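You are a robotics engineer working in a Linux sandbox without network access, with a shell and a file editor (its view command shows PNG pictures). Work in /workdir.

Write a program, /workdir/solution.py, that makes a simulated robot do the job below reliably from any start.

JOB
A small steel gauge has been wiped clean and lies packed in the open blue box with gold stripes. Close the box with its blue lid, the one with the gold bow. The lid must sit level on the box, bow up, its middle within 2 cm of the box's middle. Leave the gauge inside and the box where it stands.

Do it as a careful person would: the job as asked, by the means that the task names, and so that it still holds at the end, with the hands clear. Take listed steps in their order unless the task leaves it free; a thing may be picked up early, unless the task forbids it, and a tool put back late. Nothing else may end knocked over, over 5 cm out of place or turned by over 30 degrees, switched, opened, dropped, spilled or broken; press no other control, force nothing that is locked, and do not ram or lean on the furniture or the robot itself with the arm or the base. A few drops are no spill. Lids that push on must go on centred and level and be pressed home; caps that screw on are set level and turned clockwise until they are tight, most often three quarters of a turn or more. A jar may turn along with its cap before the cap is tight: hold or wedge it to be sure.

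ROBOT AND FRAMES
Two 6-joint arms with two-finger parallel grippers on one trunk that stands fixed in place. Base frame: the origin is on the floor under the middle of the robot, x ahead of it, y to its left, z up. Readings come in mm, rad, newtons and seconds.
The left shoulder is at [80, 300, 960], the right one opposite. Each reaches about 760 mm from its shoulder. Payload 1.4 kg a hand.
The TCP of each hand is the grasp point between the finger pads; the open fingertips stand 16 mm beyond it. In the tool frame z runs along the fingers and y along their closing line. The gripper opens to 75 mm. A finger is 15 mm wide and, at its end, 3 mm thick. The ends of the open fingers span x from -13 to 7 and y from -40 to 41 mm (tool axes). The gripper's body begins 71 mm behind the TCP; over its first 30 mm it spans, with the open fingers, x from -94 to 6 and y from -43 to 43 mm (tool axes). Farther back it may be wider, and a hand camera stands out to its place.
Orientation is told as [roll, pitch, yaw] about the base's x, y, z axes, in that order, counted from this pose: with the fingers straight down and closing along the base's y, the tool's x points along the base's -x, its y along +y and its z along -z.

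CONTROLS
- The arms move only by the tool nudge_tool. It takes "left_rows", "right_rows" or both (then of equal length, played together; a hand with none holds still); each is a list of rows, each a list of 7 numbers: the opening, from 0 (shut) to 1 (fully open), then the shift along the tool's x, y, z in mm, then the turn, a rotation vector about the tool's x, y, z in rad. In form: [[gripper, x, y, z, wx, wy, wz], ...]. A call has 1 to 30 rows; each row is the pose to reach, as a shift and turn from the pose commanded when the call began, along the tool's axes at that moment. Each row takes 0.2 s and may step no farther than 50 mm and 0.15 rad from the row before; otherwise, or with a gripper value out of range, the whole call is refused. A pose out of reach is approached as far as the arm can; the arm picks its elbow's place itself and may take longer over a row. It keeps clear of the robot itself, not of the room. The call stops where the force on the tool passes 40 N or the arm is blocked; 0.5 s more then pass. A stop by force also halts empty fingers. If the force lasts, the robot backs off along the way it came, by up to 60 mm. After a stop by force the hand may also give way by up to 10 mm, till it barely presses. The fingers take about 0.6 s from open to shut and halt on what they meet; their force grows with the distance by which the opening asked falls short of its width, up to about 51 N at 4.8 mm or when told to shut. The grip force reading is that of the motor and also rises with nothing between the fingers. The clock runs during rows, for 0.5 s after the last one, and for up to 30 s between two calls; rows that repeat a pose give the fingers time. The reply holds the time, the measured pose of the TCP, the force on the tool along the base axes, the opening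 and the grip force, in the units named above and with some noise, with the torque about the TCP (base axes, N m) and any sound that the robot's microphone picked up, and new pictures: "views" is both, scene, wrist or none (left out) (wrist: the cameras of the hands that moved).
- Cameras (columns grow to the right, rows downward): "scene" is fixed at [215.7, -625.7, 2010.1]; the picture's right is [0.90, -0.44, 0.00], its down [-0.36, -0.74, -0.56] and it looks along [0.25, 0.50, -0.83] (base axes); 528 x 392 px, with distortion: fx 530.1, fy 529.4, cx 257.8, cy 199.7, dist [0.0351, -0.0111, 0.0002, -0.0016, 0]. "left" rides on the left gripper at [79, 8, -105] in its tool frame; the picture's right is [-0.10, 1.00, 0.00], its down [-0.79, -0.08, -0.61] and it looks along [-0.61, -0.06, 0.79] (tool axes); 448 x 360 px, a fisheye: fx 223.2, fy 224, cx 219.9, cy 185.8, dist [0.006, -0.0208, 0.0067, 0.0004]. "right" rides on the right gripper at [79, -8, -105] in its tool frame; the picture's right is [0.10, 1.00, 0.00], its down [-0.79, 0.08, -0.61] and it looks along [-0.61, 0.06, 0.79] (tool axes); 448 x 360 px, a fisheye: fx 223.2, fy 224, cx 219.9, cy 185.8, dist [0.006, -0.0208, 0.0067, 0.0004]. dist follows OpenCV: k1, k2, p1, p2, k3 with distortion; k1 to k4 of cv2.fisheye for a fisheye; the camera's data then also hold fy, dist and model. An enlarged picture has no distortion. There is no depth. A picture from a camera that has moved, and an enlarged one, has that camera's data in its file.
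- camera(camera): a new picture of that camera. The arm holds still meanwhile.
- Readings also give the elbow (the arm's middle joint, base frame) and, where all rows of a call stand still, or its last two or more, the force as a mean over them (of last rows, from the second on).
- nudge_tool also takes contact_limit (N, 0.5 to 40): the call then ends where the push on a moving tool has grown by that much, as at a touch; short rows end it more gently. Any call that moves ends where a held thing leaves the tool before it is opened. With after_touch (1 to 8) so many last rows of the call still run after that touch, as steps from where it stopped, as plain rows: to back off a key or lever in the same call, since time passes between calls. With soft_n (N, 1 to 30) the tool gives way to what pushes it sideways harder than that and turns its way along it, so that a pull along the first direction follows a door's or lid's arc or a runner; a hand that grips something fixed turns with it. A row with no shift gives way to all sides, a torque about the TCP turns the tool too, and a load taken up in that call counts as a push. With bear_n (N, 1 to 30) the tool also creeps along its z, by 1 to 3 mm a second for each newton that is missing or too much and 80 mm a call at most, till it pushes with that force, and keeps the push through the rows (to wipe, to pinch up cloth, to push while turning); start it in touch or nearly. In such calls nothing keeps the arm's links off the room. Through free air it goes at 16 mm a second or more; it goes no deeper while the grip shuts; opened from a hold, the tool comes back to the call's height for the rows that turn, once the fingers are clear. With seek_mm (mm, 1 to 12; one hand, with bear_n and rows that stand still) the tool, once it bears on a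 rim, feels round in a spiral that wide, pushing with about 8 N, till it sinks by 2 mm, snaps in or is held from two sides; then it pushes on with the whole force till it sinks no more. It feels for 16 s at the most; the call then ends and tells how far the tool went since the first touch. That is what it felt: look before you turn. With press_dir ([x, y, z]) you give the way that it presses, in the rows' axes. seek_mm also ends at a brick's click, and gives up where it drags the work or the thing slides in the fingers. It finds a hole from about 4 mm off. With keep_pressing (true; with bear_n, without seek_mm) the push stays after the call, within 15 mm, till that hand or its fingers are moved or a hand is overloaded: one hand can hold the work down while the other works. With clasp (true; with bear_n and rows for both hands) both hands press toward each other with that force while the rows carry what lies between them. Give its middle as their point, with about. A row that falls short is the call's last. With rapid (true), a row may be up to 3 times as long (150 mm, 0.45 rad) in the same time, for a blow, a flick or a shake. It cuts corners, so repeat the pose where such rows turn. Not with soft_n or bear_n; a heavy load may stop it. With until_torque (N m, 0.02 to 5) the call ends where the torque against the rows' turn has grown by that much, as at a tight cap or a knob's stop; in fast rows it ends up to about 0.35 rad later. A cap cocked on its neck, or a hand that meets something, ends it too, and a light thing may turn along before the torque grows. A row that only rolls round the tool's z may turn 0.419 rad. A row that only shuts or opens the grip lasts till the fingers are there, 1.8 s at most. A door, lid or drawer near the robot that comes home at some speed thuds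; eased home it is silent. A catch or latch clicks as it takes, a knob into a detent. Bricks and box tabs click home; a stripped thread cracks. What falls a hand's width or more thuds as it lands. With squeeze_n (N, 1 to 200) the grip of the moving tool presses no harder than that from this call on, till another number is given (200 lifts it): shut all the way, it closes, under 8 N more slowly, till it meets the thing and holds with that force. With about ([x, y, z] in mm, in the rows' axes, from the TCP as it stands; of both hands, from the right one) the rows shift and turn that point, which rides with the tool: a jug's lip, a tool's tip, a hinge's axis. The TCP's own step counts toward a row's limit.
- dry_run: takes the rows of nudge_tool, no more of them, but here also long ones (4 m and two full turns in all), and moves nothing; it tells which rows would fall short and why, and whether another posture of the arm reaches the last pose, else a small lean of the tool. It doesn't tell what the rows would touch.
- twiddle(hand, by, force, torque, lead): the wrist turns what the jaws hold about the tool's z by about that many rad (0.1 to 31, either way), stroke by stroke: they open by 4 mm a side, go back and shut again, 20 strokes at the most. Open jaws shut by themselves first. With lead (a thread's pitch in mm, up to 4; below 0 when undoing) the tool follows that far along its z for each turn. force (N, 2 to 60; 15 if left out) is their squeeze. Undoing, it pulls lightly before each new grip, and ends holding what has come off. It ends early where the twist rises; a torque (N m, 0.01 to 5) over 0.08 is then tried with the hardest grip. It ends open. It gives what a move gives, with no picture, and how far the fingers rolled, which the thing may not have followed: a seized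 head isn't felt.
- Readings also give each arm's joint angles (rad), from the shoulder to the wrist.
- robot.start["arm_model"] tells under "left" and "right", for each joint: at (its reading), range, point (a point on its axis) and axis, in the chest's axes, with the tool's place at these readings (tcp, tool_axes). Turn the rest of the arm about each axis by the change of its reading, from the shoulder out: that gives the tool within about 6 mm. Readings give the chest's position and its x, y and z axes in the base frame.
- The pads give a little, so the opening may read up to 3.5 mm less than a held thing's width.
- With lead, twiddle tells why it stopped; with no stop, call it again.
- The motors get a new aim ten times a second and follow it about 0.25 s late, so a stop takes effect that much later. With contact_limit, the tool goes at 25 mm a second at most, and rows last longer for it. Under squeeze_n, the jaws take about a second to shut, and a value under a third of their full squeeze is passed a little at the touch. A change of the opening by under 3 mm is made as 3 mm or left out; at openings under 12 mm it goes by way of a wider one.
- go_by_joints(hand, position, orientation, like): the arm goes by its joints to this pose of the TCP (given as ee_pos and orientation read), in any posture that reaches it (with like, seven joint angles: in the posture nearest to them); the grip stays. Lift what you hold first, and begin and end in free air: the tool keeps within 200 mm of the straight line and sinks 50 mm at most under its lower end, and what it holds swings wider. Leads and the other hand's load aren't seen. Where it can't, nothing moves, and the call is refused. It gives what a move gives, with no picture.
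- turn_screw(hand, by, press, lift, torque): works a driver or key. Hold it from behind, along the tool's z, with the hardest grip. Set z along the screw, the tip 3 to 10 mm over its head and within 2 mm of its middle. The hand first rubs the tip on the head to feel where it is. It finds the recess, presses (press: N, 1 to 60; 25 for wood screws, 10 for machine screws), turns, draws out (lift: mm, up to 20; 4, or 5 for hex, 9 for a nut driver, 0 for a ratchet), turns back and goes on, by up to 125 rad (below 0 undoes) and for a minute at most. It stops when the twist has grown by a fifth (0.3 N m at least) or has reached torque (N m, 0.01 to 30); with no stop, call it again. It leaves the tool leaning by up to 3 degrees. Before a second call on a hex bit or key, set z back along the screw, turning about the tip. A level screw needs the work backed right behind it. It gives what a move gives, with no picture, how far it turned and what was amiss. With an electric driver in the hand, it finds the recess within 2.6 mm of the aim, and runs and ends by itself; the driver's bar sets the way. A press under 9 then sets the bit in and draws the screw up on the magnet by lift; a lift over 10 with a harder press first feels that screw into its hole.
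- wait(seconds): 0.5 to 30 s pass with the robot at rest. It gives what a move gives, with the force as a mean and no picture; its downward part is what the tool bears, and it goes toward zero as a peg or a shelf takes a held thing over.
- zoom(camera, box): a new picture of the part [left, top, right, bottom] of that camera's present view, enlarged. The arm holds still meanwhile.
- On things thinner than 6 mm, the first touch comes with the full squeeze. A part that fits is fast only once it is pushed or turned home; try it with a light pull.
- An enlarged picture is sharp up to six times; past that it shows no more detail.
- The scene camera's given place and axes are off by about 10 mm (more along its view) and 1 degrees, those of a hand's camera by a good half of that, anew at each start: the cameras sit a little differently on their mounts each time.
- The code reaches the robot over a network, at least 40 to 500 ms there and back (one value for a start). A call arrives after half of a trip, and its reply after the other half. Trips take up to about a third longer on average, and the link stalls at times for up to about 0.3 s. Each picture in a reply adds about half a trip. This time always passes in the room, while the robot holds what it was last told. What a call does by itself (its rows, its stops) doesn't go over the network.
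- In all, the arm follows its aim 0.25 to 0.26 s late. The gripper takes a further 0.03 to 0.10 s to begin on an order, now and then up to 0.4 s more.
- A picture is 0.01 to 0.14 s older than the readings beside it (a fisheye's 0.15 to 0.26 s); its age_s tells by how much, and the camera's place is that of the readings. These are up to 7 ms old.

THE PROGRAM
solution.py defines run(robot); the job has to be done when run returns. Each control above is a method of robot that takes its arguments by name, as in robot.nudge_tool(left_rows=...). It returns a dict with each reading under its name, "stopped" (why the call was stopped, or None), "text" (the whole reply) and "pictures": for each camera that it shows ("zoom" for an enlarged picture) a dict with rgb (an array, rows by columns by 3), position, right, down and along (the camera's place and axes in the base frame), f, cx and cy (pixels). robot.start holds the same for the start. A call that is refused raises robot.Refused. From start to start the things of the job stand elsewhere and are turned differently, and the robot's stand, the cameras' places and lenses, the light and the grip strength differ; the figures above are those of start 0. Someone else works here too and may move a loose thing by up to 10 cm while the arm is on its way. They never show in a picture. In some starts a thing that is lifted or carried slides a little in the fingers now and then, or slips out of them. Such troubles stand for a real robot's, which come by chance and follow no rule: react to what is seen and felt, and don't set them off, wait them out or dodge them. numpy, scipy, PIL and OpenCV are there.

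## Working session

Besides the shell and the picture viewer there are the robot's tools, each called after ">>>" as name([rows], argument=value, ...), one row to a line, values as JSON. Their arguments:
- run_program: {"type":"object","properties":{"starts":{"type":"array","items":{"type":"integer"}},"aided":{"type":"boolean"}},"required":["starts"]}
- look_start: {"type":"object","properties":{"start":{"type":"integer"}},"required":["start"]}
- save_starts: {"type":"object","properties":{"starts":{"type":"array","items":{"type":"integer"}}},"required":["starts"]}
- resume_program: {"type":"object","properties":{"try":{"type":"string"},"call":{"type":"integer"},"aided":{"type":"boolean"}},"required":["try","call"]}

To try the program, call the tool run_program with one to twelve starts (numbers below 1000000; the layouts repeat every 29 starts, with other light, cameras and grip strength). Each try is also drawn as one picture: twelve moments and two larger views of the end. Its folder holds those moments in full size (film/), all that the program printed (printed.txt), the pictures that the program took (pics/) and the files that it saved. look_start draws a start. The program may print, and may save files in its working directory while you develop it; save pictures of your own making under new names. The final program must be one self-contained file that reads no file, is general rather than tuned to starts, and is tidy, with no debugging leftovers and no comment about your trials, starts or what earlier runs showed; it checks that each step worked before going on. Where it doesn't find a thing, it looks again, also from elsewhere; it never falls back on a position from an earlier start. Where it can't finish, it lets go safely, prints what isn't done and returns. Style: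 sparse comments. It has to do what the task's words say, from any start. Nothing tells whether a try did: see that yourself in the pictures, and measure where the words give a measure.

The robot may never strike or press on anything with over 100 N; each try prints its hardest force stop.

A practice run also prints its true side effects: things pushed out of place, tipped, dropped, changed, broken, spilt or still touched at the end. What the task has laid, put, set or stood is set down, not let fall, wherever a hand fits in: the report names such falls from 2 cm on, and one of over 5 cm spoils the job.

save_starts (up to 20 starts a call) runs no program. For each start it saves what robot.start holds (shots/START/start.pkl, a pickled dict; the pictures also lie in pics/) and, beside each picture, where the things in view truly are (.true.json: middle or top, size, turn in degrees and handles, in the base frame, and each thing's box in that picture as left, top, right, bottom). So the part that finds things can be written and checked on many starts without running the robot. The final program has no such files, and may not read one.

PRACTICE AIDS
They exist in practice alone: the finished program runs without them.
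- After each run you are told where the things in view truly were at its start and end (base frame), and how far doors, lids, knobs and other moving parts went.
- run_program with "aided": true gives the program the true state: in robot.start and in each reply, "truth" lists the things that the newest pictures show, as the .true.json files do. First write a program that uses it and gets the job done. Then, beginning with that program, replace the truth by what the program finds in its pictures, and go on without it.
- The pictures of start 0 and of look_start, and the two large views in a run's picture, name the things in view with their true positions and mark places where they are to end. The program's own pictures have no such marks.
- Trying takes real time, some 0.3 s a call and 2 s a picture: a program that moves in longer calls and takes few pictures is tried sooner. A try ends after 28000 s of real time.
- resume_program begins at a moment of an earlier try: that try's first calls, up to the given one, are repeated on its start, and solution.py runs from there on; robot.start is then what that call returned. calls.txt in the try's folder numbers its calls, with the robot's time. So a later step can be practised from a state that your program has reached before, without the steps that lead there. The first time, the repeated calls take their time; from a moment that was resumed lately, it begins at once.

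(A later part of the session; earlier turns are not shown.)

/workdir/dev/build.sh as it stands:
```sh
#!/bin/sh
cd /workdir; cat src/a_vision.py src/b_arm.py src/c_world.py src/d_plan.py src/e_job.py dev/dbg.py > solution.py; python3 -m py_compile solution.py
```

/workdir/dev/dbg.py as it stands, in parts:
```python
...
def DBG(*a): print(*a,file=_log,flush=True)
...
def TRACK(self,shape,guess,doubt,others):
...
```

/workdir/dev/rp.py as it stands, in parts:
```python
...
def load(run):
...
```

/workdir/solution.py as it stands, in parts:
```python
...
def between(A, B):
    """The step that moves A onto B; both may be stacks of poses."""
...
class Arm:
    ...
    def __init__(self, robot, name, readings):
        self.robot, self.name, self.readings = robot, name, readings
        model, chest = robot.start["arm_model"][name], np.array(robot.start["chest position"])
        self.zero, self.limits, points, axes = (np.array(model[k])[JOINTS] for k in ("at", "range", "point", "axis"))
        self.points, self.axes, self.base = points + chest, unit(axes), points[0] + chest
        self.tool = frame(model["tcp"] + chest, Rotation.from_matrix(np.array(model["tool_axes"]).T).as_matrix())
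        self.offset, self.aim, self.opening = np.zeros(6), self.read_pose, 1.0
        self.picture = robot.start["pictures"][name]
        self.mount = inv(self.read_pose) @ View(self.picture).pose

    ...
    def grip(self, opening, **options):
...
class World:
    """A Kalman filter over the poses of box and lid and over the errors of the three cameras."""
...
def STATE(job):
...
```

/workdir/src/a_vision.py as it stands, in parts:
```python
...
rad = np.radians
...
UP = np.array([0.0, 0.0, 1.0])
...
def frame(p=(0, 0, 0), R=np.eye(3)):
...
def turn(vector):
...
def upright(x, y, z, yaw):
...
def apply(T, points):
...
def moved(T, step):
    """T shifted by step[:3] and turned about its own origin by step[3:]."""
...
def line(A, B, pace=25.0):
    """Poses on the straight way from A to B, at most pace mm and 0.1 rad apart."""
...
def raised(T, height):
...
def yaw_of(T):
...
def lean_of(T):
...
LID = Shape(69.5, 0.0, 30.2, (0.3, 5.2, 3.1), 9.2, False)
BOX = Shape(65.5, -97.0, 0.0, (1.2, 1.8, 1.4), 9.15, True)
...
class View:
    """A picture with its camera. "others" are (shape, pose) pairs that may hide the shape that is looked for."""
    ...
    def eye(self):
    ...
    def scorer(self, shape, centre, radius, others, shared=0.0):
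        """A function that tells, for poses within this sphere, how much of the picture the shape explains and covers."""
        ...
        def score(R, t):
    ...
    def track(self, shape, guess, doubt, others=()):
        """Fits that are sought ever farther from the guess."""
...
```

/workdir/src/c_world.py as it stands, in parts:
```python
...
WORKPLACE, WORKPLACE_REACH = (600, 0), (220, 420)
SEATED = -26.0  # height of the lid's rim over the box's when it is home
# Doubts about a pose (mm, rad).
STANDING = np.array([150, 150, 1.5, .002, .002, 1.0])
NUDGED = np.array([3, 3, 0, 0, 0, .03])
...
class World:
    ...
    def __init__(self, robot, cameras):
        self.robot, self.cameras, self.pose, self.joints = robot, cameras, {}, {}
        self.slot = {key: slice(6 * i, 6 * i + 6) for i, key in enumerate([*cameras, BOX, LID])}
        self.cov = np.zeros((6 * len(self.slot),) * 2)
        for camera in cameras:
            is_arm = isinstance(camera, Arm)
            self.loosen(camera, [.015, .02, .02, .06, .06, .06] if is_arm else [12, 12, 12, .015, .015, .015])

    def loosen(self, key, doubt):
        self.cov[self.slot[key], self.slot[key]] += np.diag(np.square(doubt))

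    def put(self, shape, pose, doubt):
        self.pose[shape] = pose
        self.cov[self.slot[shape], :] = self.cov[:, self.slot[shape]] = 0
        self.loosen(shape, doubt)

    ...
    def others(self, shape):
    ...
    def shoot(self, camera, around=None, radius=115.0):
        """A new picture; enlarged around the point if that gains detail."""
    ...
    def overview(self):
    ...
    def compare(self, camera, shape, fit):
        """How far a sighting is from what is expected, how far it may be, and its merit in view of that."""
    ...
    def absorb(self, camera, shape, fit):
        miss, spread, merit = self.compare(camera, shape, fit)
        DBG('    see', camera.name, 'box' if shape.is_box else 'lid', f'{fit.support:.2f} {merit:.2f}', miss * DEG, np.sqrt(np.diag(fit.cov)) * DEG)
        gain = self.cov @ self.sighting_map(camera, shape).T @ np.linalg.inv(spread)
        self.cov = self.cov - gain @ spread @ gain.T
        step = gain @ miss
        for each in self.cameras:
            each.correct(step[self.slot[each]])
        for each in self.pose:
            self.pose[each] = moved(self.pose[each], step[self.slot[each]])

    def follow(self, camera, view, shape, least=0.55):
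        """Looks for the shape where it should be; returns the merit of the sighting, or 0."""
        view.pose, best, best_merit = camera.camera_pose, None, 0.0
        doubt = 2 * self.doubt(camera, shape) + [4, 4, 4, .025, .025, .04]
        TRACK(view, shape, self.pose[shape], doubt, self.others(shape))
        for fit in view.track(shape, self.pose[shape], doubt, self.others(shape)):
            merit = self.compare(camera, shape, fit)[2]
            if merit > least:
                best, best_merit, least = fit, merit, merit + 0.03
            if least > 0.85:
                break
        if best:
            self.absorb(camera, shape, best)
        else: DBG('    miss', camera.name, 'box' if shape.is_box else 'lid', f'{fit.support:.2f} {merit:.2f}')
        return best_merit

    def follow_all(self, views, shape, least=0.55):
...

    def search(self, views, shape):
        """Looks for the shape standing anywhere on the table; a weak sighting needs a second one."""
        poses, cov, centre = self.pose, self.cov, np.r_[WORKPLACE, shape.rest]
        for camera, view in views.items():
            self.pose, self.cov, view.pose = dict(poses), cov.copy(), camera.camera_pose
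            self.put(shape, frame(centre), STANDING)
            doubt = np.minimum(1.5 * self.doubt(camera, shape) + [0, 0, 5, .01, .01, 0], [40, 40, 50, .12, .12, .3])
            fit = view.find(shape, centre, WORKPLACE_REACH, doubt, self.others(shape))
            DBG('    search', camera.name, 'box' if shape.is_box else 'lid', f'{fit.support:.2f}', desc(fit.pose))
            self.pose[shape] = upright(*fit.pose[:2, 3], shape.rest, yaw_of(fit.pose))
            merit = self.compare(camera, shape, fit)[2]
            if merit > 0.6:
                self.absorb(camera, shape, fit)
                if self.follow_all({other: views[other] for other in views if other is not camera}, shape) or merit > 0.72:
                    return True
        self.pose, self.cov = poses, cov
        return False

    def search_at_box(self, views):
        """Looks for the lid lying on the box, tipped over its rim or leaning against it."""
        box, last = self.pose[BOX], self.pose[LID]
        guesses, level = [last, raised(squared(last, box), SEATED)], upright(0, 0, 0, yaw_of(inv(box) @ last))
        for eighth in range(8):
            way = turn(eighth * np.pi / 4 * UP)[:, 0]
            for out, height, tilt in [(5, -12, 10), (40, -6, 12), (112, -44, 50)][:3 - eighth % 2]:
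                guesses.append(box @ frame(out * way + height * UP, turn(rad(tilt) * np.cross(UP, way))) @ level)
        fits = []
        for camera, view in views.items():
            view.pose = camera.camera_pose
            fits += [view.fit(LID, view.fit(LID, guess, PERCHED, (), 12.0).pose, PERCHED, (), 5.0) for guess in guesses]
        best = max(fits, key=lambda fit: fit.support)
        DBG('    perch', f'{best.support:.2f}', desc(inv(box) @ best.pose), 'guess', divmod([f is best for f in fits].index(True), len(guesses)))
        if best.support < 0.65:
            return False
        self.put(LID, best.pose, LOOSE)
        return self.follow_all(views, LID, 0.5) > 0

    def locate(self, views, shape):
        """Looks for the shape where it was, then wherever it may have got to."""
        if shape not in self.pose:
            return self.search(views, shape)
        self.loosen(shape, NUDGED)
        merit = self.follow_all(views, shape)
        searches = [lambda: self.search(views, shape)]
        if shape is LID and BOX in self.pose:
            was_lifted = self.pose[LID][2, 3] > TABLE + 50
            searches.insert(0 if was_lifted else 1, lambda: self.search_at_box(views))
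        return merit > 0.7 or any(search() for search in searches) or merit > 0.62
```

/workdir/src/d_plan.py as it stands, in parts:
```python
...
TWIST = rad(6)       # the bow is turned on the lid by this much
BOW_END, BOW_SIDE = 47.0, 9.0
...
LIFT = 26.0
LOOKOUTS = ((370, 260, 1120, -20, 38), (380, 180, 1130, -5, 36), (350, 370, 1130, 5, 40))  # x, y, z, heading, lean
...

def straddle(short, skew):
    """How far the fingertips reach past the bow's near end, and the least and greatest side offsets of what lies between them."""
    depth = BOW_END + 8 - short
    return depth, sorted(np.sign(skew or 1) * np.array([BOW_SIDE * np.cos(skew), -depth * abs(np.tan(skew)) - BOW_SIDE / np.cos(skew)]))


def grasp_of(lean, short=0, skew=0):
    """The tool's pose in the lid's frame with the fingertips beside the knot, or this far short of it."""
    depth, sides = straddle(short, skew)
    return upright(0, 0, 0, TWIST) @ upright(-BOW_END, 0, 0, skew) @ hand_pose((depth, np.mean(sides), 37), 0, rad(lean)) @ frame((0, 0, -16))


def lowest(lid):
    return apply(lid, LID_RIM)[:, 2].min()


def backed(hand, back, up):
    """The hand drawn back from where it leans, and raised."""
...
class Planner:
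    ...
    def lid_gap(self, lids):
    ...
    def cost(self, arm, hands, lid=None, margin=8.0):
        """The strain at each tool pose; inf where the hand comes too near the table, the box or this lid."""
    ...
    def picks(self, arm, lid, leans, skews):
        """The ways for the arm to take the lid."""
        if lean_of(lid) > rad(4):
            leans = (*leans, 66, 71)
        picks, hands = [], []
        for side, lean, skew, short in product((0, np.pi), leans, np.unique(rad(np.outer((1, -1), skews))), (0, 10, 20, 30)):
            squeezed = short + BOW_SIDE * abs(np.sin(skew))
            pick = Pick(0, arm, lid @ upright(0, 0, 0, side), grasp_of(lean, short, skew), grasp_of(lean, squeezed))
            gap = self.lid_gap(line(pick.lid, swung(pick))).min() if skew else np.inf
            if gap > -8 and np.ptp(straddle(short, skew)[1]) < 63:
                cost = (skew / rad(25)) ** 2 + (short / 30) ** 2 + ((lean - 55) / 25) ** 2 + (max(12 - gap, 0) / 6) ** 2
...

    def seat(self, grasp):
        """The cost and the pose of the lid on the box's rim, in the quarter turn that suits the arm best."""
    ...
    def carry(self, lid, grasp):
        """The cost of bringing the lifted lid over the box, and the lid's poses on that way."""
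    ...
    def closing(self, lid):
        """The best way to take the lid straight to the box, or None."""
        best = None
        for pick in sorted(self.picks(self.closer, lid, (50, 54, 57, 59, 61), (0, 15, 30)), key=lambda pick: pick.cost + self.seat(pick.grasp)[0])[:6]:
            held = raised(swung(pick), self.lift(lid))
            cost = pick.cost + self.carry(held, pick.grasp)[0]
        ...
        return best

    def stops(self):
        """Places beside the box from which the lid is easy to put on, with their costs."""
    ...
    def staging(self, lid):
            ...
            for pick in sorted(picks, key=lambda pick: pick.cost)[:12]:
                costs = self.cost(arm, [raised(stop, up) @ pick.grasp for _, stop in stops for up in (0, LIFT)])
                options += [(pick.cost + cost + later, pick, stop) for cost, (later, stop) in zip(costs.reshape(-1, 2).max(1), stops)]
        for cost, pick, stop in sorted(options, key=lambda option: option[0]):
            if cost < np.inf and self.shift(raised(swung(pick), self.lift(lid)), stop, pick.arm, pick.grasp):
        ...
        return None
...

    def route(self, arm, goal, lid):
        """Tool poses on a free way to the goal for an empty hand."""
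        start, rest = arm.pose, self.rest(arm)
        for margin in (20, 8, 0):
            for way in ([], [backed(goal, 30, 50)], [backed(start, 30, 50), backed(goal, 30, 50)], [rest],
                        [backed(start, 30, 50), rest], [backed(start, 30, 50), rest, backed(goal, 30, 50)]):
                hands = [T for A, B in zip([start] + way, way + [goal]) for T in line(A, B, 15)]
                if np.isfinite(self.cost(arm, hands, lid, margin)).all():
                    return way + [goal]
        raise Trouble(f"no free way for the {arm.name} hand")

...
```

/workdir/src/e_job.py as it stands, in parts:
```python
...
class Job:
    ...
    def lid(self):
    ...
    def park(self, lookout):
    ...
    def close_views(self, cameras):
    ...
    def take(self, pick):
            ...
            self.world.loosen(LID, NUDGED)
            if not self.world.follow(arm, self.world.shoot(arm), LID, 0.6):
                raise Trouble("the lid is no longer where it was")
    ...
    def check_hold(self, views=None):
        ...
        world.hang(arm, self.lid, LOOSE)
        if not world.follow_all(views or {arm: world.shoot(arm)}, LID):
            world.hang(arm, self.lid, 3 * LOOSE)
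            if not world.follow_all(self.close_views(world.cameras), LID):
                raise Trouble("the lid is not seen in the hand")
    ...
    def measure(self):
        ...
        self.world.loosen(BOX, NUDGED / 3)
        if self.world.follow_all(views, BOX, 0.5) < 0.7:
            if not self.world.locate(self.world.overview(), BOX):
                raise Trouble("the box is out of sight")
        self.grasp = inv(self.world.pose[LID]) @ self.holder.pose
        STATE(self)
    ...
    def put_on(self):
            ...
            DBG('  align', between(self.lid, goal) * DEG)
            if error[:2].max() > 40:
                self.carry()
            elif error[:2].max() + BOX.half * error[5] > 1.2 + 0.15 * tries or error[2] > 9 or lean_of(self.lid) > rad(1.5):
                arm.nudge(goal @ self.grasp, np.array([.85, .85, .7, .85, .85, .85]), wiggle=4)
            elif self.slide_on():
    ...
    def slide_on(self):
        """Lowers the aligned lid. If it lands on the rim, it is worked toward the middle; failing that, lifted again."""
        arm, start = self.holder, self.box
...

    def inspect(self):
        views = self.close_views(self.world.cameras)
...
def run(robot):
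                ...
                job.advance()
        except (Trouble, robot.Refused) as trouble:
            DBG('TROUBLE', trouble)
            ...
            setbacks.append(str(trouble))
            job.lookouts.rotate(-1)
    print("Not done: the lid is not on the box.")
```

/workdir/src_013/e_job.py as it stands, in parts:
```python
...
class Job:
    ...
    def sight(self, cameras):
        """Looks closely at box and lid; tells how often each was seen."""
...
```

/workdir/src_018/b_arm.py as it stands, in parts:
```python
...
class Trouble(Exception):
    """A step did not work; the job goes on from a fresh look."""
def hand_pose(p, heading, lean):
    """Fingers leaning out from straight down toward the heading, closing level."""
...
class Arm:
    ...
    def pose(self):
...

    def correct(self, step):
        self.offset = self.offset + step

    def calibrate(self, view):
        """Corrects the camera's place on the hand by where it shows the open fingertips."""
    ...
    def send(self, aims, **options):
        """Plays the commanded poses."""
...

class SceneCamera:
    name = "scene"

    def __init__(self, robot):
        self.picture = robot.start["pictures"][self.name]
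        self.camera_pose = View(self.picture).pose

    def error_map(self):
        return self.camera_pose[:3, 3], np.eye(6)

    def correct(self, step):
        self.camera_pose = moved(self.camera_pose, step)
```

```bash
cd /workdir; sh dev/s.sh 021_start22 150 | head -14;  for s in 3 25 22 9; do echo == $s; sh dev/s.sh 021_start$s 150 | sed -n '/FAULT/,$p' | grep -E "take|perch|STOPPED|t=" | head -3; done
```

```text
survey
    search scene lid 0.82 [580.3 -146.6 905.2] yaw 125.3 up [1. -0.4]
    sl.82 ll.87 rl.77
    search scene box 0.78 [600.9 202.1 996.9] yaw 0.6 up [0.1 -1.1]
 t=6 box [598.9 199.5 996.9] rel [-17.8 -355.3 -96.8] yaw 124.7 up [0. 0.] || box 595,200 y90 rel -17,-354,-97 y-55 t0
    sb.78 lb.78 rb.87
take left cost 0.56 lean 61 skew -0 x -16
    ll-#4
TROUBLE the lid is no longer where it was
survey
    sl-#5 ll.55 rl-#7
    search scene lid 0.84 [595. -95.9 898.9] yaw 124.9 up [0.1 -0.3]
 t=22 box [601.3 198.1 996.9] rel [-9.1 -294.9 -97.3] yaw 124.3 up [0. 0.] || box 595,200 y90 rel -9,-294,-97 y-56 t0
    sl.83 ll-#8 rl.76 sb.78 lb-#11 rb.88
== 3
    perch 0.90 [-0.5 -22.6 -16.5] yaw 0.4 up [-0. -14.2] guess (0, 0)
 t=82 box [620. 198.2 997.5] rel [-0.1 -22. -16.6] yaw 0.4 up [0. -14.3] || box 610,200 y90 rel -1,-29,-17 y0 t14
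take left cost 0.03 lean 59 skew -0 x -6
== 25
 t=79 box [611.3 156.9 998.7] rel [24.3 1.2 -5.1] yaw -0.5 up [14.8 11.3] || box 616,150 y90 rel 32,8,-5 y178 t19
take left cost 0.89 lean 71 skew -0 x -17
 t=103 box [611.4 158.1 998.8] rel [26.2 0.8 52.4] yaw -1.2 up [14.5 11.6] || box 616,150 y90 rel 32,7,50 y177 t19
== 22
    perch 0.91 [-18.7 0. -14.4] yaw 0.7 up [-13.8 0.1] guess (0, 0)
 t=88 box [597.1 199. 998. ] rel [-19.6 -1.5 -16.5] yaw 0.7 up [-13.8 0. ] || box 595,200 y90 rel -26,-1,-16 y1 t14
take left cost 0.00 lean 54 skew -0 x -5
== 9
    perch 0.32 [-52.2 -3.7 -7.4] yaw 6.0 up [-0.9 -9.9] guess (1, 13)
 t=81 box [504.8 150.4 997.3] rel [4.3 -142.8 -97.3] yaw -0.2 up [0. -0.] || box 503,150 y90 rel 4,-142,-97 y0 t0
take left cost 0.01 lean 57 skew -0 x -5
```

```bash
cd /workdir; sh dev/s.sh 021_start22 150 | sed -n 15,20p; grep -n "offsets" runs/021_start22/dbg.txt | head -4; python3 - <<'P'
p='src/b_arm.py'; s=open(p).read()
s=s.replace('''    def correct(self, step):
        self.offset = self.offset + step

''','')
a=s.index('class SceneCamera')
s=s[:a]+'''class SceneCamera:
    """The fixed camera. Its true pose is the given one, moved by an offset that the sightings reveal."""
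    name = "scene"

    def __init__(self, robot):
        self.picture, self.offset = robot.start["pictures"][self.name], np.zeros(6)
        self.given = View(self.picture).pose

    @property
    def camera_pose(self):
        return moved(self.given, self.offset)

    def error_map(self):
        return self.camera_pose[:3, 3], np.eye(6)
'''
open(p,'w').write(s)
p='src/c_world.py'; s=open(p).read()
s=s.replace("            each.correct(step[self.slot[each]])\n","            each.offset = each.offset + step[self.slot[each]]\n")
s=s.replace('''    def loosen(self''','''    def saved(self):
        return dict(self.pose), self.cov.copy(), [camera.offset for camera in self.cameras]

    def restore(self, state):
        self.pose, self.cov = dict(state[0]), state[1].copy()
        for camera, offset in zip(self.cameras, state[2]):
            camera.offset = offset

    def loosen(self''',1)
a=s.index('    def follow(self'); b=s.index('    def search(self')
s=s[:a]+'''    def sight(self, camera, view, shape):
        """Looks for the shape where it should be; returns the merit of the sighting, or 0."""
        view.pose, best, best_merit, least = camera.camera_pose, None, 0.0, 0.52
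        doubt = 2 * self.doubt(camera, shape) + [4, 4, 4, .025, .025, .04]
        TRACK(view, shape, self.pose[shape], doubt, self.others(shape))
        for fit in view.track(shape, self.pose[shape], doubt, self.others(shape)):
            merit = self.compare(camera, shape, fit)[2]
            if merit > least:
                best, best_merit, least = fit, merit, merit + 0.03
            if least > 0.85:
                break
        if best:
            self.absorb(camera, shape, best)
        else: DBG('    miss', camera.name, 'box' if shape.is_box else 'lid', f'{fit.support:.2f} {merit:.2f}')
        return best_merit

    def follow(self, views, shape, enough=0.6):
        """Whether the shape is where it should be. The sightings are undone unless one has enough merit."""
        state = self.saved()
        if max([self.sight(camera, view, shape) for camera, view in views.items()]) > enough:
            return True
        self.restore(state)
        return False

'''+s[b:]
s=s.replace('''        poses, cov, centre = self.pose, self.cov, np.r_[WORKPLACE, shape.rest]
''','''        state, centre = self.saved(), np.r_[WORKPLACE, shape.rest]
''')
s=s.replace('''            self.pose, self.cov, view.pose = dict(poses), cov.copy(), camera.camera_pose
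''','''            view.pose = camera.camera_pose
''')
s=s.replace('self.follow_all({other','self.follow({other')
s=s.replace('''                    return True
        self.pose, self.cov = poses, cov
        return False
''','''                    return True
            self.restore(state)
        return False
''')
s=s.replace("return self.follow_all(views, LID, 0.5) > 0","return self.follow(views, LID)")
s=s.replace('''        merit = self.follow_all(views, shape)
        searches''','''        searches''')
s=s.replace("return merit > 0.7 or any(search() for search in searches) or merit > 0.62","return self.follow(views, shape, 0.7) or any(search() for search in searches) or self.follow(views, shape, 0.62)")
open(p,'w').write(s)
p='src/e_job.py'; s=open(p).read()
s=s.replace("self.world.follow(arm, self.world.shoot(arm), LID, 0.6)","self.world.follow({arm: self.world.shoot(arm)}, LID)")
s=s.replace("world.follow_all(views or {arm: world.shoot(arm)}, LID)","world.follow(views or {arm: world.shoot(arm)}, LID)")
s=s.replace("world.follow_all(self.close_views(world.cameras), LID)","world.follow(self.close_views(world.cameras), LID)")
s=s.replace('''        if self.world.follow_all(views, BOX, 0.5) < 0.7:
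            if not self.world.locate(self.world.overview(), BOX):
                raise Trouble("the box is out of sight")
''','''        if not self.world.follow(views, BOX, 0.7) and not self.world.locate(self.world.overview(), BOX):
            raise Trouble("the box is out of sight")
''')
s=s.replace("self.world.follow_all(views, BOX, 0.5)","self.world.follow(views, BOX)")
open(p,'w').write(s)
P
grep -n "follow" src/*.py | cut -c1-140; cat runs/01[5-9]_start*/dbg.txt runs/02*_start*/dbg.txt | grep -E "see " | awk '{for(i=1;i<=NF;i++) if($i=="see"){k=$(i+2); m=$(i+4)}; b=int(m*20)/20; c[k" "b]++} END{for(x in c) print x,c[x]}' | sort | tr '\n' ';'
```

```text
take left cost 0.09 lean 61 skew 0 x -6
  grasp [-2.3 -0.1 49.5] [5.7 -60.2 0.1] 17.0 ll.63 ll.85 ll.96 ll.93
  grasp [-2.4 -0.1 49.9] [5.8 -60.6 0.1] 17.0 ll.96
  grasp [-2.9 -0.2 50.8] [5.8 -61.4 -0.1] 17.0 ll.96 rl.73 sl.72
 t=47 box [597.4 200.8 997.2] rel [-10.4 -296.9 -77.5] yaw -55.6 up [0.4 -0.2] || box 595,200 y90 rel -10,-294,-77 y-55 t1
    lb-#21 rb.88 sb.79
14:     offsets [-0.5 -0.3 -0.4  0.7 -1.3  2.2] [-0.4 -0.1 -0.2 -0.8  0.8  0.5]
31:     offsets [ 2.7  1.6 -0.9 -1.2 -2.3  2.3] [-0.1  0.  -0.3 -0.9  1.2  0.6]
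49:     offsets [-1.2  1.1 -1.1  1.3 -3.4  0.6] [ 0.8 -0.9  0.4 -0.2  1.7  1.8]
60:     offsets [-1.   1.  -1.2  1.2 -3.1  0.7] [ 1.  -0.8  0.3 -0.2  2.   2. ]
src/c_world.py:130:    def follow(self, views, shape, enough=0.6):
src/c_world.py:151:                if self.follow({other: views[other] for other in views if other is not camera}, shape) or merit > 0.72:
src/c_world.py:173:        return self.follow(views, LID)
src/c_world.py:184:        return self.follow(views, shape, 0.7) or any(search() for search in searches) or self.follow(views, shape, 0.62)
src/e_job.py:74:            if not self.world.follow({arm: self.world.shoot(arm)}, LID):
src/e_job.py:94:        if not world.follow(views or {arm: world.shoot(arm)}, LID):
src/e_job.py:96:            if not world.follow(self.close_views(world.cameras), LID):
src/e_job.py:106:        if not self.world.follow(views, BOX, 0.7) and not self.world.locate(self.world.overview(), BOX):
src/e_job.py:194:        self.world.follow(views, BOX)
box 0.5 30;box 0.55 51;box 0.6 78;box 0.65 124;box 0.7 123;box 0.75 190;box 0.8 182;box 0.85 164;box 0.9 168;box 0.95 115;lid 0.55 43;lid 0.6 50;lid 0.65 127;lid 0.7 187;lid 0.75 256;lid 0.8 340;lid 0.85 340;lid 0.9 169;lid 0.95 123;
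```

```bash
cd /workdir; python3 - <<'P'
import pickle,numpy as np,glob
for f in glob.glob('shots/*/start.pkl'):
    s=pickle.load(open(f,'rb'))
    assert np.allclose(s['chest axes'],np.eye(3),atol=2e-3),f
print(len(glob.glob('shots/*/start.pkl')), np.ptp([pickle.load(open(f,'rb'))['chest position'] for f in glob.glob('shots/*/start.pkl')],axis=0))
p='src/c_world.py'; s=open(p).read()
s=s.replace('''# Doubts about a pose (mm, rad).
''','''JOINT_ERRORS = np.array([.015, .02, .02, .06, .06, .06])
# Doubts about a pose (mm, rad).
MOUNTED = np.array([12, 12, 12, .015, .015, .015])
''')
s=s.replace('''        for camera in cameras:
            is_arm = isinstance(camera, Arm)
            self.loosen(camera, [.015, .02, .02, .06, .06, .06] if is_arm else [12, 12, 12, .015, .015, .015])
''','''        self.distrust(1.0)
''')
s=s.replace('''    def put(self''','''    def distrust(self, share):
        for camera in self.cameras:
            self.loosen(camera, share * (JOINT_ERRORS if isinstance(camera, Arm) else MOUNTED))

    def put(self''',1)
open(p,'w').write(s)
p='src/e_job.py'; s=open(p).read()
s=s.replace('''            job.lookouts.rotate(-1)
''','''            job.start_over()
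''')
s=s.replace('''    def inspect(self):''','''    def start_over(self):
        self.lookouts.rotate(-1)
        self.world.distrust(0.3)

    def inspect(self):''')
s=s.replace("except (Trouble, robot.Refused) as","except (Trouble, robot.Refused, np.linalg.LinAlgError) as")
open(p,'w').write(s)
P
cat > dev/final.py <<'P'
import re
out=[]
for f in 'a_vision b_arm c_world d_plan e_job'.split():
    for l in open(f'/workdir/src/{f}.py'):
        if re.match(r'\s*(else: )?(DBG|STATE|TRACK)\(',l) or re.match(r'\s*self\.dbg\b',l): continue
        out.append(l)
open('/workdir/solution.py','w').write(''.join(out))
P
python3 dev/final.py; python3 -m py_compile solution.py; python3 -m pyflakes solution.py; grep -nE "DBG|dbg|STATE|TRACK|desc|DEG" solution.py; awk 'length>120{print FILENAME":"FNR": "$0}' src/*.py | grep -v DBG
```

```text
40 [0.6 0.6 0.4]
src/a_vision.py:224:         """A function that tells, for poses within this sphere, how much of the picture the shape explains and covers."""
src/a_vision.py:281:             play = (border == np.unique(border)) * (0.15 + blur * self.focal[0] / np.linalg.norm(X - self.eye, axis=1)[:, None])
src/a_vision.py:288:                 J, miss = np.c_[slide, np.cross(X - T[:3, 3], slide), play], ((goal - now) * normals).sum(1) - play @ shifts
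src/a_vision.py:295:         explained, covered = self.scorer(shape, apply(T, shape.middle), 110, others, 1.0)(T[None, :3, :3], T[None, :3, 3])
src/b_arm.py:155:         spiral = [frame(turn(k * np.pi / 2 * UP) @ [wiggle * (1 - k / 12), 0, 0]) @ aim for k in range(13 if wiggle else 0)]
src/d_plan.py:15:     """How far the fingertips reach past the bow's near end, and the least and greatest side offsets of what lies between them."""
src/d_plan.py:17:     return depth, sorted(np.sign(skew or 1) * np.array([BOW_SIDE * np.cos(skew), -depth * abs(np.tan(skew)) - BOW_SIDE / np.cos(skew)]))
src/d_plan.py:23:     return upright(0, 0, 0, TWIST) @ upright(-BOW_END, 0, 0, skew) @ hand_pose((depth, np.mean(sides), 37), 0, rad(lean)) @ frame((0, 0, -16))
src/d_plan.py:87:         for side, lean, skew, short in product((0, np.pi), leans, np.unique(rad(np.outer((1, -1), skews))), (0, 10, 20, 30)):
src/d_plan.py:111:         vias = [upright(max(x - back, min(x, self.nearest_x)), y + share * (over[1, 3] - y), over[2, 3], yaw_of(lid) + part * turned)
src/d_plan.py:123:         for pick in sorted(self.picks(self.closer, lid, (50, 54, 57, 59, 61), (0, 15, 30)), key=lambda pick: pick.cost + self.seat(pick.grasp)[0])[:6]:
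src/d_plan.py:137:         costs = np.min([self.cost(arm, [raised(stop, 60) @ grasp for stop in stops]) + self.seat(grasp)[0] for grasp in grasps], 0)
src/d_plan.py:138:         return [(cost, stop) for cost, stop, gap in zip(costs, stops, self.lid_gap(stops)) if cost < np.inf and gap > 22]
src/d_plan.py:147:                 options += [(pick.cost + cost + later, pick, stop) for cost, (later, stop) in zip(costs.reshape(-1, 2).max(1), stops)]
src/d_plan.py:185:         poses = [hand_pose(middle + [-back, -toward * 330, 14], toward * rad(heading), rad(63)) @ frame(-arm.mount[:3, 3])
src/e_job.py:72:         for stage, above, tolerance in ((1, 0, [5, 5, 5, .05, .05, .05]), (2, 3, [3, 3, 2.5, .03, .03, .04]), (2, 0, [4, 4, 3.5, .04, .04, .05])):
src/e_job.py:141:             elif error[:2].max() + BOX.half * error[5] > 1.2 + 0.15 * tries or error[2] > 9 or lean_of(self.lid) > rad(1.5):
src/e_job.py:148:         """Lowers the aligned lid. If it lands on the rim, it is worked toward the middle; failing that, lifted again."""
python3.13: No module named pyflakes
```

```bash
cd /workdir; python3 dev/p1.py 0 1 13 24 > /tmp/before.txt; python3 - <<'P'
def edit(p,pairs):
    s=open(p).read()
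    for a,b in pairs:
        assert s.count(a)==1,(p,a)
        s=s.replace(a,b)
    open(p,'w').write(s)
edit('src/a_vision.py',[
('"""A function that tells, for poses within this sphere, how much of the picture the shape explains and covers."""','"""A function of poses within this sphere: how much of the picture the shape explains, and covers."""'),
('''            play = (border == np.unique(border)) * (0.15 + blur * self.focal[0] / np.linalg.norm(X - self.eye, axis=1)[:, None])
''','''            ranges = np.linalg.norm(X - self.eye, axis=1, keepdims=True)
            play = (border == np.unique(border)) * (0.15 + blur * self.focal[0] / ranges)
'''),
('''                J, miss = np.c_[slide, np.cross(X - T[:3, 3], slide), play], ((goal - now) * normals).sum(1) - play @ shifts
''','''                J = np.c_[slide, np.cross(X - T[:3, 3], slide), play]
                miss = ((goal - now) * normals).sum(1) - play @ shifts
'''),
('''        explained, covered = self.scorer(shape, apply(T, shape.middle), 110, others, 1.0)(T[None, :3, :3], T[None, :3, 3])
''','''        score = self.scorer(shape, apply(T, shape.middle), 110, others, 1.0)
        explained, covered = score(T[None, :3, :3], T[None, :3, 3])
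'''),
])
edit('src/b_arm.py',[
('''        spiral = [frame(turn(k * np.pi / 2 * UP) @ [wiggle * (1 - k / 12), 0, 0]) @ aim for k in range(13 if wiggle else 0)]
        self.send(line(self.aim, aim, pace) + spiral)
''','''        spiral = [frame(turn(k * np.pi / 2 * UP) @ [wiggle * (1 - k / 12), 0, 0]) @ aim for k in range(13)]
        self.send(line(self.aim, aim, pace) + (spiral if wiggle else []))
'''),
])
s=open('src/d_plan.py').read()
a=s.index('def straddle'); b=s.index('def lowest')
s=s[:a]+'''def straddle(short, skew):
    """For open fingers at a skew to the bow: the place of their tips from its near end, and the width between them
    that the bow takes up."""
    depth = BOW_END + 8 - short
    outer, inner = BOW_SIDE * np.cos(skew), -BOW_SIDE / np.cos(skew) - depth * abs(np.tan(skew))
    return (depth, np.sign(skew) * (outer + inner) / 2, 37), outer - inner


def grasp_of(lean, short=0, skew=0):
    """The tool's pose in the lid's frame with the fingertips beside the knot, or this far short of it."""
    near_end = upright(0, 0, 0, TWIST) @ upright(-BOW_END, 0, 0, skew)
    return near_end @ hand_pose(straddle(short, skew)[0], 0, rad(lean)) @ frame((0, 0, -16))


'''+s[b:]
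open('src/d_plan.py','w').write(s)
edit('src/d_plan.py',[
('np.ptp(straddle(short, skew)[1]) < 63','straddle(short, skew)[1] < 63'),
('''        picks, hands = [], []
        for side, lean, skew, short in product((0, np.pi), leans, np.unique(rad(np.outer((1, -1), skews))), (0, 10, 20, 30)):
''','''        picks, hands, skews = [], [], np.unique(rad(np.outer((1, -1), skews)))
        for side, lean, skew, short in product((0, np.pi), leans, skews, (0, 10, 20, 30)):
'''),
('''        vias = [upright(max(x - back, min(x, self.nearest_x)), y + share * (over[1, 3] - y), over[2, 3], yaw_of(lid) + part * turned)
                for back in (0, 25, 50, 80, 120) for share in (0, 0.1, 0.2, 0.3, 0.4, 0.5) for part in (0, 0.5, 1)]
''','''        xs = [max(x - back, min(x, self.nearest_x)) for back in (0, 25, 50, 80, 120)]
        ys, yaws = np.linspace(y, (y + over[1, 3]) / 2, 6), yaw_of(lid) + np.linspace(0, turned, 3)
        vias = [upright(*via) for via in product(xs, ys, [over[2, 3]], yaws)]
'''),
('''        best = None
        for pick in sorted(self.picks(self.closer, lid, (50, 54, 57, 59, 61), (0, 15, 30)), key=lambda pick: pick.cost + self.seat(pick.grasp)[0])[:6]:
''','''        best, picks = None, self.picks(self.closer, lid, (50, 54, 57, 59, 61), (0, 15, 30))
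        for pick in sorted(picks, key=lambda pick: pick.cost + self.seat(pick.grasp)[0])[:6]:
'''),
('''        costs = np.min([self.cost(arm, [raised(stop, 60) @ grasp for stop in stops]) + self.seat(grasp)[0] for grasp in grasps], 0)
        return [(cost, stop) for cost, stop, gap in zip(costs, stops, self.lid_gap(stops)) if cost < np.inf and gap > 22]
''','''        costs = np.min([self.cost(arm, [raised(stop, 60) @ grasp for stop in stops]) + self.seat(grasp)[0]
                        for grasp in grasps], 0)
        free = np.isfinite(costs) & (self.lid_gap(stops) > 22)
        return [(costs[i], stops[i]) for i in np.flatnonzero(free)]
'''),
('''                costs = self.cost(arm, [raised(stop, up) @ pick.grasp for _, stop in stops for up in (0, LIFT)])
                options += [(pick.cost + cost + later, pick, stop) for cost, (later, stop) in zip(costs.reshape(-1, 2).max(1), stops)]
''','''                hands = [raised(stop, up) @ pick.grasp for _, stop in stops for up in (0, LIFT)]
                costs = self.cost(arm, hands).reshape(-1, 2).max(1)
                options += [(pick.cost + cost + later, pick, stop) for cost, (later, stop) in zip(costs, stops)]
'''),
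('''        poses = [hand_pose(middle + [-back, -toward * 330, 14], toward * rad(heading), rad(63)) @ frame(-arm.mount[:3, 3])
''','''        eye_to_tool = frame(-arm.mount[:3, 3])
        poses = [hand_pose(middle + [-back, -toward * 330, 14], toward * rad(heading), rad(63)) @ eye_to_tool
'''),
])
edit('src/e_job.py',[
('''        for stage, above, tolerance in ((1, 0, [5, 5, 5, .05, .05, .05]), (2, 3, [3, 3, 2.5, .03, .03, .04]), (2, 0, [4, 4, 3.5, .04, .04, .05])):
''','''        for stage, above, tolerance in ((1, 0, [5, 5, 5, .05, .05, .05]),
                                        (2, 3, [3, 3, 2.5, .03, .03, .04]),
                                        (2, 0, [4, 4, 3.5, .04, .04, .05])):
'''),
('''            if error[:2].max() > 40:
                self.carry()
            elif error[:2].max() + BOX.half * error[5] > 1.2 + 0.15 * tries or error[2] > 9 or lean_of(self.lid) > rad(1.5):
''','''            misfit = error[:2].max() + BOX.half * error[5]
            if error[:2].max() > 40:
                self.carry()
            elif misfit > 1.2 + 0.15 * tries or error[2] > 9 or lean_of(self.lid) > rad(1.5):
'''),
('"""Lowers the aligned lid. If it lands on the rim, it is worked toward the middle; failing that, lifted again."""','"""Lowers the aligned lid. If it lands on the rim, it is worked toward the middle, or else lifted again."""'),
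])
P
python3 dev/p1.py 0 1 13 24 | diff <(sed 's/ [0-9.]*s$//' /tmp/before.txt) <(sed 's/ [0-9.]*s$//' -) ; python3 dev/final.py; python3 -m py_compile solution.py; awk 'length>120{print FNR": "$0}' solution.py; wc -l solution.py; sed -n '/^# -* the job/,$p' solution.py
```

```text
1137 solution.py
# ---------------------------------------------------------------- the job

HOVER = 14.0


class Job:
    def __init__(self, robot):
        readings = dict(robot.start)
        self.arms = [Arm(robot, name, readings) for name in ("left", "right")]
        self.scene = SceneCamera(robot)
        self.world = World(robot, [self.scene, *self.arms])
        self.plan = Planner(self.world, self.arms)
        self.holder = self.grasp = None
        self.asleep, self.lookouts, self.trail, self.stagings = list(self.arms), deque(LOOKOUTS), [], 0

    @property
    def lid(self):
        return self.holder.pose @ inv(self.grasp) if self.holder else self.world.pose[LID]

    @property
    def box(self):
        return self.world.pose[BOX]

    @property
    def holding(self):
        return self.holder is not None and 8 < self.holder.width < 28

    def wake(self):
        while self.asleep:
            arm = self.asleep.pop(0)
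            calibrated = arm.calibrate(View(arm.picture))
            arm.move(raised(arm.pose, 110), Planner.rest(arm), pace=40)
            if not calibrated:
                arm.calibrate(self.world.shoot(arm))

    def park(self, lookout):
        for arm in self.arms:
            goal = Planner.rest(arm, lookout)
            if np.linalg.norm(between(arm.pose, goal)[:3]) > 50:
                arm.move(*self.plan.route(arm, goal, self.lid) if self.plan.nearest_x else [goal], pace=35)

    def survey(self):
        missing = [LID, BOX]
        for lookout in self.lookouts:
            self.park(lookout)
            views = self.world.overview()
            for _ in range(2):
                missing = [shape for shape in missing if not self.world.locate(views, shape)]
            if not missing:
                return self.plan.note_table()
        raise Trouble(f"the {'lid' if LID in missing else 'box'} is not in sight")

    def closed(self):
        lid = inv(self.box) @ self.lid
        return np.hypot(*lid[:2, 3]) < 10 and lid[2, 3] < SEATED + 6 and lean_of(lid) < rad(3)

    def close_views(self, cameras):
        middle = (self.lid[:3, 3] + self.box[:3, 3]) / 2
        radius = 110 + np.linalg.norm(middle - self.box[:3, 3])
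        return {camera: self.world.shoot(camera, middle - 25 * UP, radius) for camera in cameras}

    def take(self, pick):
        arm = pick.arm
        self.world.pose[LID] = pick.lid
        arm.move(*self.plan.route(arm, approach(self.lid @ pick.before)[0], self.lid))
        for stage, above, tolerance in ((1, 0, [5, 5, 5, .05, .05, .05]),
                                        (2, 3, [3, 3, 2.5, .03, .03, .04]),
                                        (2, 0, [4, 4, 3.5, .04, .04, .05])):
            self.world.loosen(LID, NUDGED)
            if not self.world.follow({arm: self.world.shoot(arm)}, LID):
                raise Trouble("the lid is no longer where it was")
            goal = approach(self.lid @ pick.before)[stage]
            if above:
                arm.nudge(raised(goal, above))
            arm.home_in(goal, tolerance)
        lift = self.plan.lift(self.lid)
        self.holder, self.grasp = arm, pick.grasp
        arm.grip(0.0, squeeze_n=30)
        self.check_hold()
        self.trail = [arm.pose, raised(arm.pose, lift)]
        arm.home_in(self.trail[-1], [9, 9, 7, .1, .1, .1], 3)
        self.check_hold()

    def check_hold(self, views=None):
        """Measures how the lid lies in the hand."""
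        arm, world = self.holder, self.world
        if not self.holding:
            raise Trouble("the lid is not in the hand")
        world.hang(arm, self.lid, LOOSE)
        if not world.follow(views or {arm: world.shoot(arm)}, LID):
            world.hang(arm, self.lid, 3 * LOOSE)
            if not world.follow(self.close_views(world.cameras), LID):
                raise Trouble("the lid is not seen in the hand")
        self.grasp = inv(world.pose[LID]) @ arm.pose

    def measure(self):
        """Sights the held lid and the box together; returns the lid's pose in the box's frame."""
        views = self.close_views([self.holder, self.plan.helper, self.scene])
        self.check_hold(views)
        self.world.loosen(BOX, NUDGED / 3)
        if not self.world.follow(views, BOX, 0.7) and not self.world.locate(self.world.overview(), BOX):
            raise Trouble("the box is out of sight")
        self.grasp = inv(self.world.pose[LID]) @ self.holder.pose
        return inv(self.box) @ self.lid

    def bring(self, lid):
        hand = lid @ self.grasp
        self.trail.append(hand)
        self.holder.nudge(hand, pace=15)
        self.holder.home_in(hand, [6, 6, 5, .03, .03, .05], 2)

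    def carry(self):
        for _ in range(5):
            self.measure()
            cost, way = self.plan.carry(self.lid, self.grasp)
            if cost == np.inf:
                break
            self.bring(way[0])
            if len(way) == 1:
                return
        raise Trouble("no way to carry the lid to the box")

    def put_on(self):
        arm, plan = self.holder, self.plan
        self.carry()
        plan.helper.move(*plan.route(plan.helper, plan.watch(), None))
        for tries in range(16):
            self.measure()
            goal = squared(self.lid, self.box) @ frame((-0.5, 0, HOVER))
            error = np.abs(between(self.lid, goal))
            misfit = error[:2].max() + BOX.half * error[5]
            if error[:2].max() > 40:
                self.carry()
            elif misfit > 1.2 + 0.15 * tries or error[2] > 9 or lean_of(self.lid) > rad(1.5):
                arm.nudge(goal @ self.grasp, np.array([.85, .85, .7, .85, .85, .85]), wiggle=4)
            elif self.slide_on():
                return
        raise Trouble("the lid does not go on")

    def slide_on(self):
        """Lowers the aligned lid. If it lands on the rim, it is worked toward the middle, or else lifted again."""
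        arm, start = self.holder, self.box
        arm.nudge(raised(arm.pose, start[2, 3] - 7 - self.lid[2, 3]), pace=3)
        for wiggle in (4.5, 6, 7, 7, 0):
            lid = self.measure()
            if apply(lid, LID_RIM)[:, 2].max() < -2.5 and np.abs(lid[:2, 3]).max() < 4:
                arm.nudge(raised(arm.pose, SEATED - 2 - lid[2, 3]), pace=4)
                return True
            if not wiggle or np.abs(lid[:2, 3]).max() > 12 or np.linalg.norm(between(start, self.box)[:2]) > 6:
                break
            step = between(self.lid, squared(self.lid, self.box)) * [1, 1, 0, 0, 0, 1] - [0, 0, 2, 0, 0, 0]
            arm.nudge(moved(self.lid, step) @ self.grasp, wiggle=wiggle)
        arm.home_in(raised(arm.pose, self.plan.lift(self.lid)), [9, 9, 6, .1, .1, .1], 3)
        return False

    def set_aside(self, stop):
        arm = self.holder
        way = self.plan.shift(self.lid, stop, arm, self.grasp)
        if not way:
            raise Trouble("no way to carry the lid past the box")
        for lid in way:
            self.trail.append(lid @ self.grasp)
            arm.nudge(self.trail[-1], pace=15)
            self.check_hold()
        arm.home_in(raised(arm.pose, TABLE - lowest(self.lid)), [8, 8, 3, .1, .1, .1], 3)

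    def let_go(self):
        arm = self.holder
        self.world.put(LID, self.lid, LOOSE)
        self.holder, self.trail = None, []
        arm.grip(1.0)
        arm.move(backed(arm.pose, 20, 35), backed(arm.pose, 70, 70), pace=15)

    def give_up_hold(self):
        """Takes a lid that is still held back along its way, and lets go of it where it lay."""
        if self.holder:
            self.holder.grip(0.0)
            while self.trail and self.holding:
                self.holder.home_in(self.trail.pop(), [8, 8, 5, .1, .1, .1], 3)
            self.let_go()

    def start_over(self):
        self.lookouts.rotate(-1)
        self.world.distrust(0.3)

    def inspect(self):
        views = self.close_views(self.world.cameras)
        self.world.loosen(BOX, NUDGED)
        self.world.follow(views, BOX)
        self.world.search_at_box(views)

    def advance(self):
        """Takes the lid to the box, or first to a place from which it can be taken there."""
        direct, staged = self.plan.closing(self.lid), self.plan.staging(self.lid)
        if direct and (not staged or direct.cost < staged[0].cost + 0.5 + self.stagings):
            self.take(direct)
            self.put_on()
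            self.let_go()
            self.inspect()
        elif staged:
            self.take(staged[0])
            self.set_aside(staged[1])
            self.stagings += 1
            self.let_go()
        else:
            raise Trouble("no hand can take the lid where it lies")


def run(robot):
    job, setbacks = Job(robot), []
    for attempts_left in reversed(range(12)):
        try:
            job.wake()
            job.give_up_hold()
            if len(setbacks) > 3 and len(set(setbacks[-4:])) == 1:
                break
            job.survey()
            if job.closed():
                print("The box is closed.")
                return
            if attempts_left:
                job.advance()
        except (Trouble, robot.Refused, np.linalg.LinAlgError) as trouble:
            print("Setback:", trouble)
            setbacks.append(str(trouble))
            job.start_over()
    print("Not done: the lid is not on the box.")
```

```bash
cd /workdir; python3 - <<'P'
def edit(p,pairs):
    s=open(p).read()
    for a,b in pairs:
        assert s.count(a)==1,(p,a)
        s=s.replace(a,b)
    open(p,'w').write(s)
s=open('src/d_plan.py').read()
a=s.index('    def route('); b=s.index('        raise Trouble(f"no free way')
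s=s[:a]+'''    def route(self, arm, goal, lid):
        """Tool poses on a free way to the goal for an empty hand. Backing out of where it is counts as free."""
        start, rest = arm.pose, self.rest(arm)
        out, above = backed(start, 30, 50), backed(goal, 30, 50)
        for margin in (20, 8, 0):
            for way in ([start], [start, above], [out, above], [start, rest], [out, rest], [out, rest, above]):
                hands = [T for A, B in zip(way, way[1:] + [goal]) for T in line(A, B, 15)]
                if np.isfinite(self.cost(arm, hands, lid, margin)).all():
                    return [T for T in way if T is not start] + [goal]
'''+s[b:]
open('src/d_plan.py','w').write(s)
edit('src/e_job.py',[
("            if np.linalg.norm(between(arm.pose, goal)[:3]) > 50:\n","            if arm is not self.holder and np.linalg.norm(between(arm.pose, goal)[:3]) > 50:\n"),
('''            self.holder.grip(0.0)
''','''            self.holder.grip(0.0)
            if self.holding:
                self.park(LOOKOUTS[0])
'''),
("        self.asleep, self.lookouts, self.trail, self.stagings = list(self.arms), deque(LOOKOUTS), [], 0\n",
 "        self.asleep, self.lookouts = list(self.arms), deque(LOOKOUTS)\n        self.trail, self.stagings = [], 0\n"),
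])
P
sh dev/build.sh; cat >> solution.py <<'P'

_n1=[0,0]
_follow=World.follow
def _f(self,views,shape,enough=0.6):
    if len(views)==1 and shape is LID:
        _n1[0]+=1
        if _n1[0]==3: DBG('FAULT follow'); return False
    return _follow(self,views,shape,enough)
World.follow=_f
_slide=Job.slide_on
def _s(self):
    _n1[1]+=1
    if _n1[1]==1: DBG('FAULT slide'); raise Trouble('injected')
    return _slide(self)
Job.slide_on=_s
P
```

```text
(no output)
```

>>> run_program(starts=[18,14], aided=true)

```text
start 18: the program ran to its end; ended at 189 s after 124 calls; force stops 0; side effects: none; picture: runs/022_start18/film.png
truly, at the start (base frame, mm): box lid middle [584.0, -55.0, 926.0], turned -45.0 degrees; gift box middle [680.0, 238.0, 948.0], turned 90.0 degrees; lobe gauge middle [669.0, 238.0, 907.0], turned 90.0 degrees; swivel clasp middle [779.0, -334.0, 903.0], turned 84.0 degrees; dice keyring middle [776.0, -272.0, 909.0], turned 83.0 degrees; flower charm middle [779.0, -396.0, 904.0], turned 89.0 degrees; resin bear keyring middle [782.0, -210.0, 915.0], turned 83.0 degrees; composing table bead cupboard door middle [474.0, 375.0, 485.0], turned to 0.0 degrees (shut 0.0, open 105.0); flat-nose pliers moving handle middle [818.0, 288.0, 905.0], turned to 5.0 degrees (shut 0.0, open 30.0); composing table cord cupboard door middle [474.0, -175.0, 485.0], turned to 0.0 degrees (shut 0.0, open 105.0); star charm middle [779.0, -458.0, 904.0], turned 99.0 degrees; round-nose pliers middle [804.0, 398.0, 905.0], turned -175.0 degrees; heart charm middle [779.0, -520.0, 904.0], turned 100.0 degrees
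truly, at the end (base frame, mm): box lid middle [681.0, 238.0, 997.0], turned 0.0 degrees; gift box middle [680.0, 238.0, 948.0], turned 90.0 degrees
truly, parts that move: composing table bead cupboard door turns from 0 (shut) to 105 (open) degrees: 0 at the start, 0 to 0 on the way, 0 at the end; flat-nose pliers moving handle turns from 0 (shut) to 30 (open) degrees: 5 at the start, 5 to 5 on the way, 5 at the end; composing table cord cupboard door turns from 0 (shut) to 105 (open) degrees: 0 at the start, 0 to 0 on the way, 0 at the end; bead scale tare key slides from 0 (shut) to 3 (open) mm: -0 at the start, -0 to -0 on the way, -0 at the end
Setback: the lid is no longer where it was
Setback: injected
The box is closed.

start 14: the program ran to its end; ended at 223 s after 144 calls; force stops 0; side effects: none; picture: runs/022_start14/film.png
truly, at the start (base frame, mm): box lid middle [576.0, -24.0, 926.0], turned 58.0 degrees; gift box middle [598.0, 200.0, 948.0], turned 90.0 degrees; flat-nose pliers moving handle middle [736.0, 250.0, 905.0], turned to 5.0 degrees (shut 0.0, open 30.0); flat-nose pliers middle [726.0, 278.0, 905.0], turned 170.0 degrees; round-nose pliers middle [722.0, 360.0, 905.0], turned -175.0 degrees; resin pendant middle [708.0, -90.0, 902.0], turned 90.0 degrees; composing table bead cupboard door middle [524.0, 375.0, 485.0], turned to 0.0 degrees (shut 0.0, open 105.0); composing table cord cupboard door middle [524.0, -175.0, 485.0], turned to 0.0 degrees (shut 0.0, open 105.0); resin pendant middle [783.0, -90.0, 902.0], turned 90.0 degrees; bead mat middle [798.0, 100.0, 902.0], turned 90.0 degrees
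truly, at the end (base frame, mm): box lid middle [598.0, 201.0, 997.0], turned 0.0 degrees; gift box middle [598.0, 200.0, 948.0], turned 90.0 degrees; round-nose pliers middle [722.0, 360.0, 905.0], turned -175.0 degrees; round-nose pliers moving handle middle [744.0, 335.0, 905.0], turned to 5.0 degrees (shut 0.0, open 30.0)
truly, parts that move: flat-nose pliers moving handle turns from 0 (shut) to 30 (open) degrees: 5 at the start, 5 to 5 on the way, 5 at the end; composing table bead cupboard door turns from 0 (shut) to 105 (open) degrees: 0 at the start, 0 to 0 on the way, 0 at the end; composing table cord cupboard door turns from 0 (shut) to 105 (open) degrees: 0 at the start, 0 to 0 on the way, 0 at the end; round-nose pliers moving handle turns from 0 (shut) to 30 (open) degrees: 5 at the start, 5 to 5 on the way, 5 at the end
Setback: the lid is no longer where it was
Setback: injected
The box is closed.
```

```bash
cd /workdir; python3 dev/final.py; python3 -m py_compile solution.py; grep -cE "DBG|dbg|STATE|TRACK|truth|open\(" solution.py; python3 - <<'P'
import ast,re,collections
s=open('/workdir/solution.py').read(); t=ast.parse(s)
names=[n.name for n in ast.walk(t) if isinstance(n,(ast.FunctionDef,ast.ClassDef))]+[x.id for n in t.body if isinstance(n,ast.Assign) for y in n.targets for x in ast.walk(y) if isinstance(x,ast.Name)]+[a.name for n in t.body if isinstance(n,(ast.Import,ast.ImportFrom)) for a in n.names]
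print('used once:',[n for n in names if len(re.findall(r'\b'+n+r'\b',s))<2])
P
cp solution.py dev/final_023.py; md5sum solution.py
```

```text
0
used once: ['run', 'numpy']
933e59bf2ef4ad40f006d0aa8dd77b28  solution.py
```

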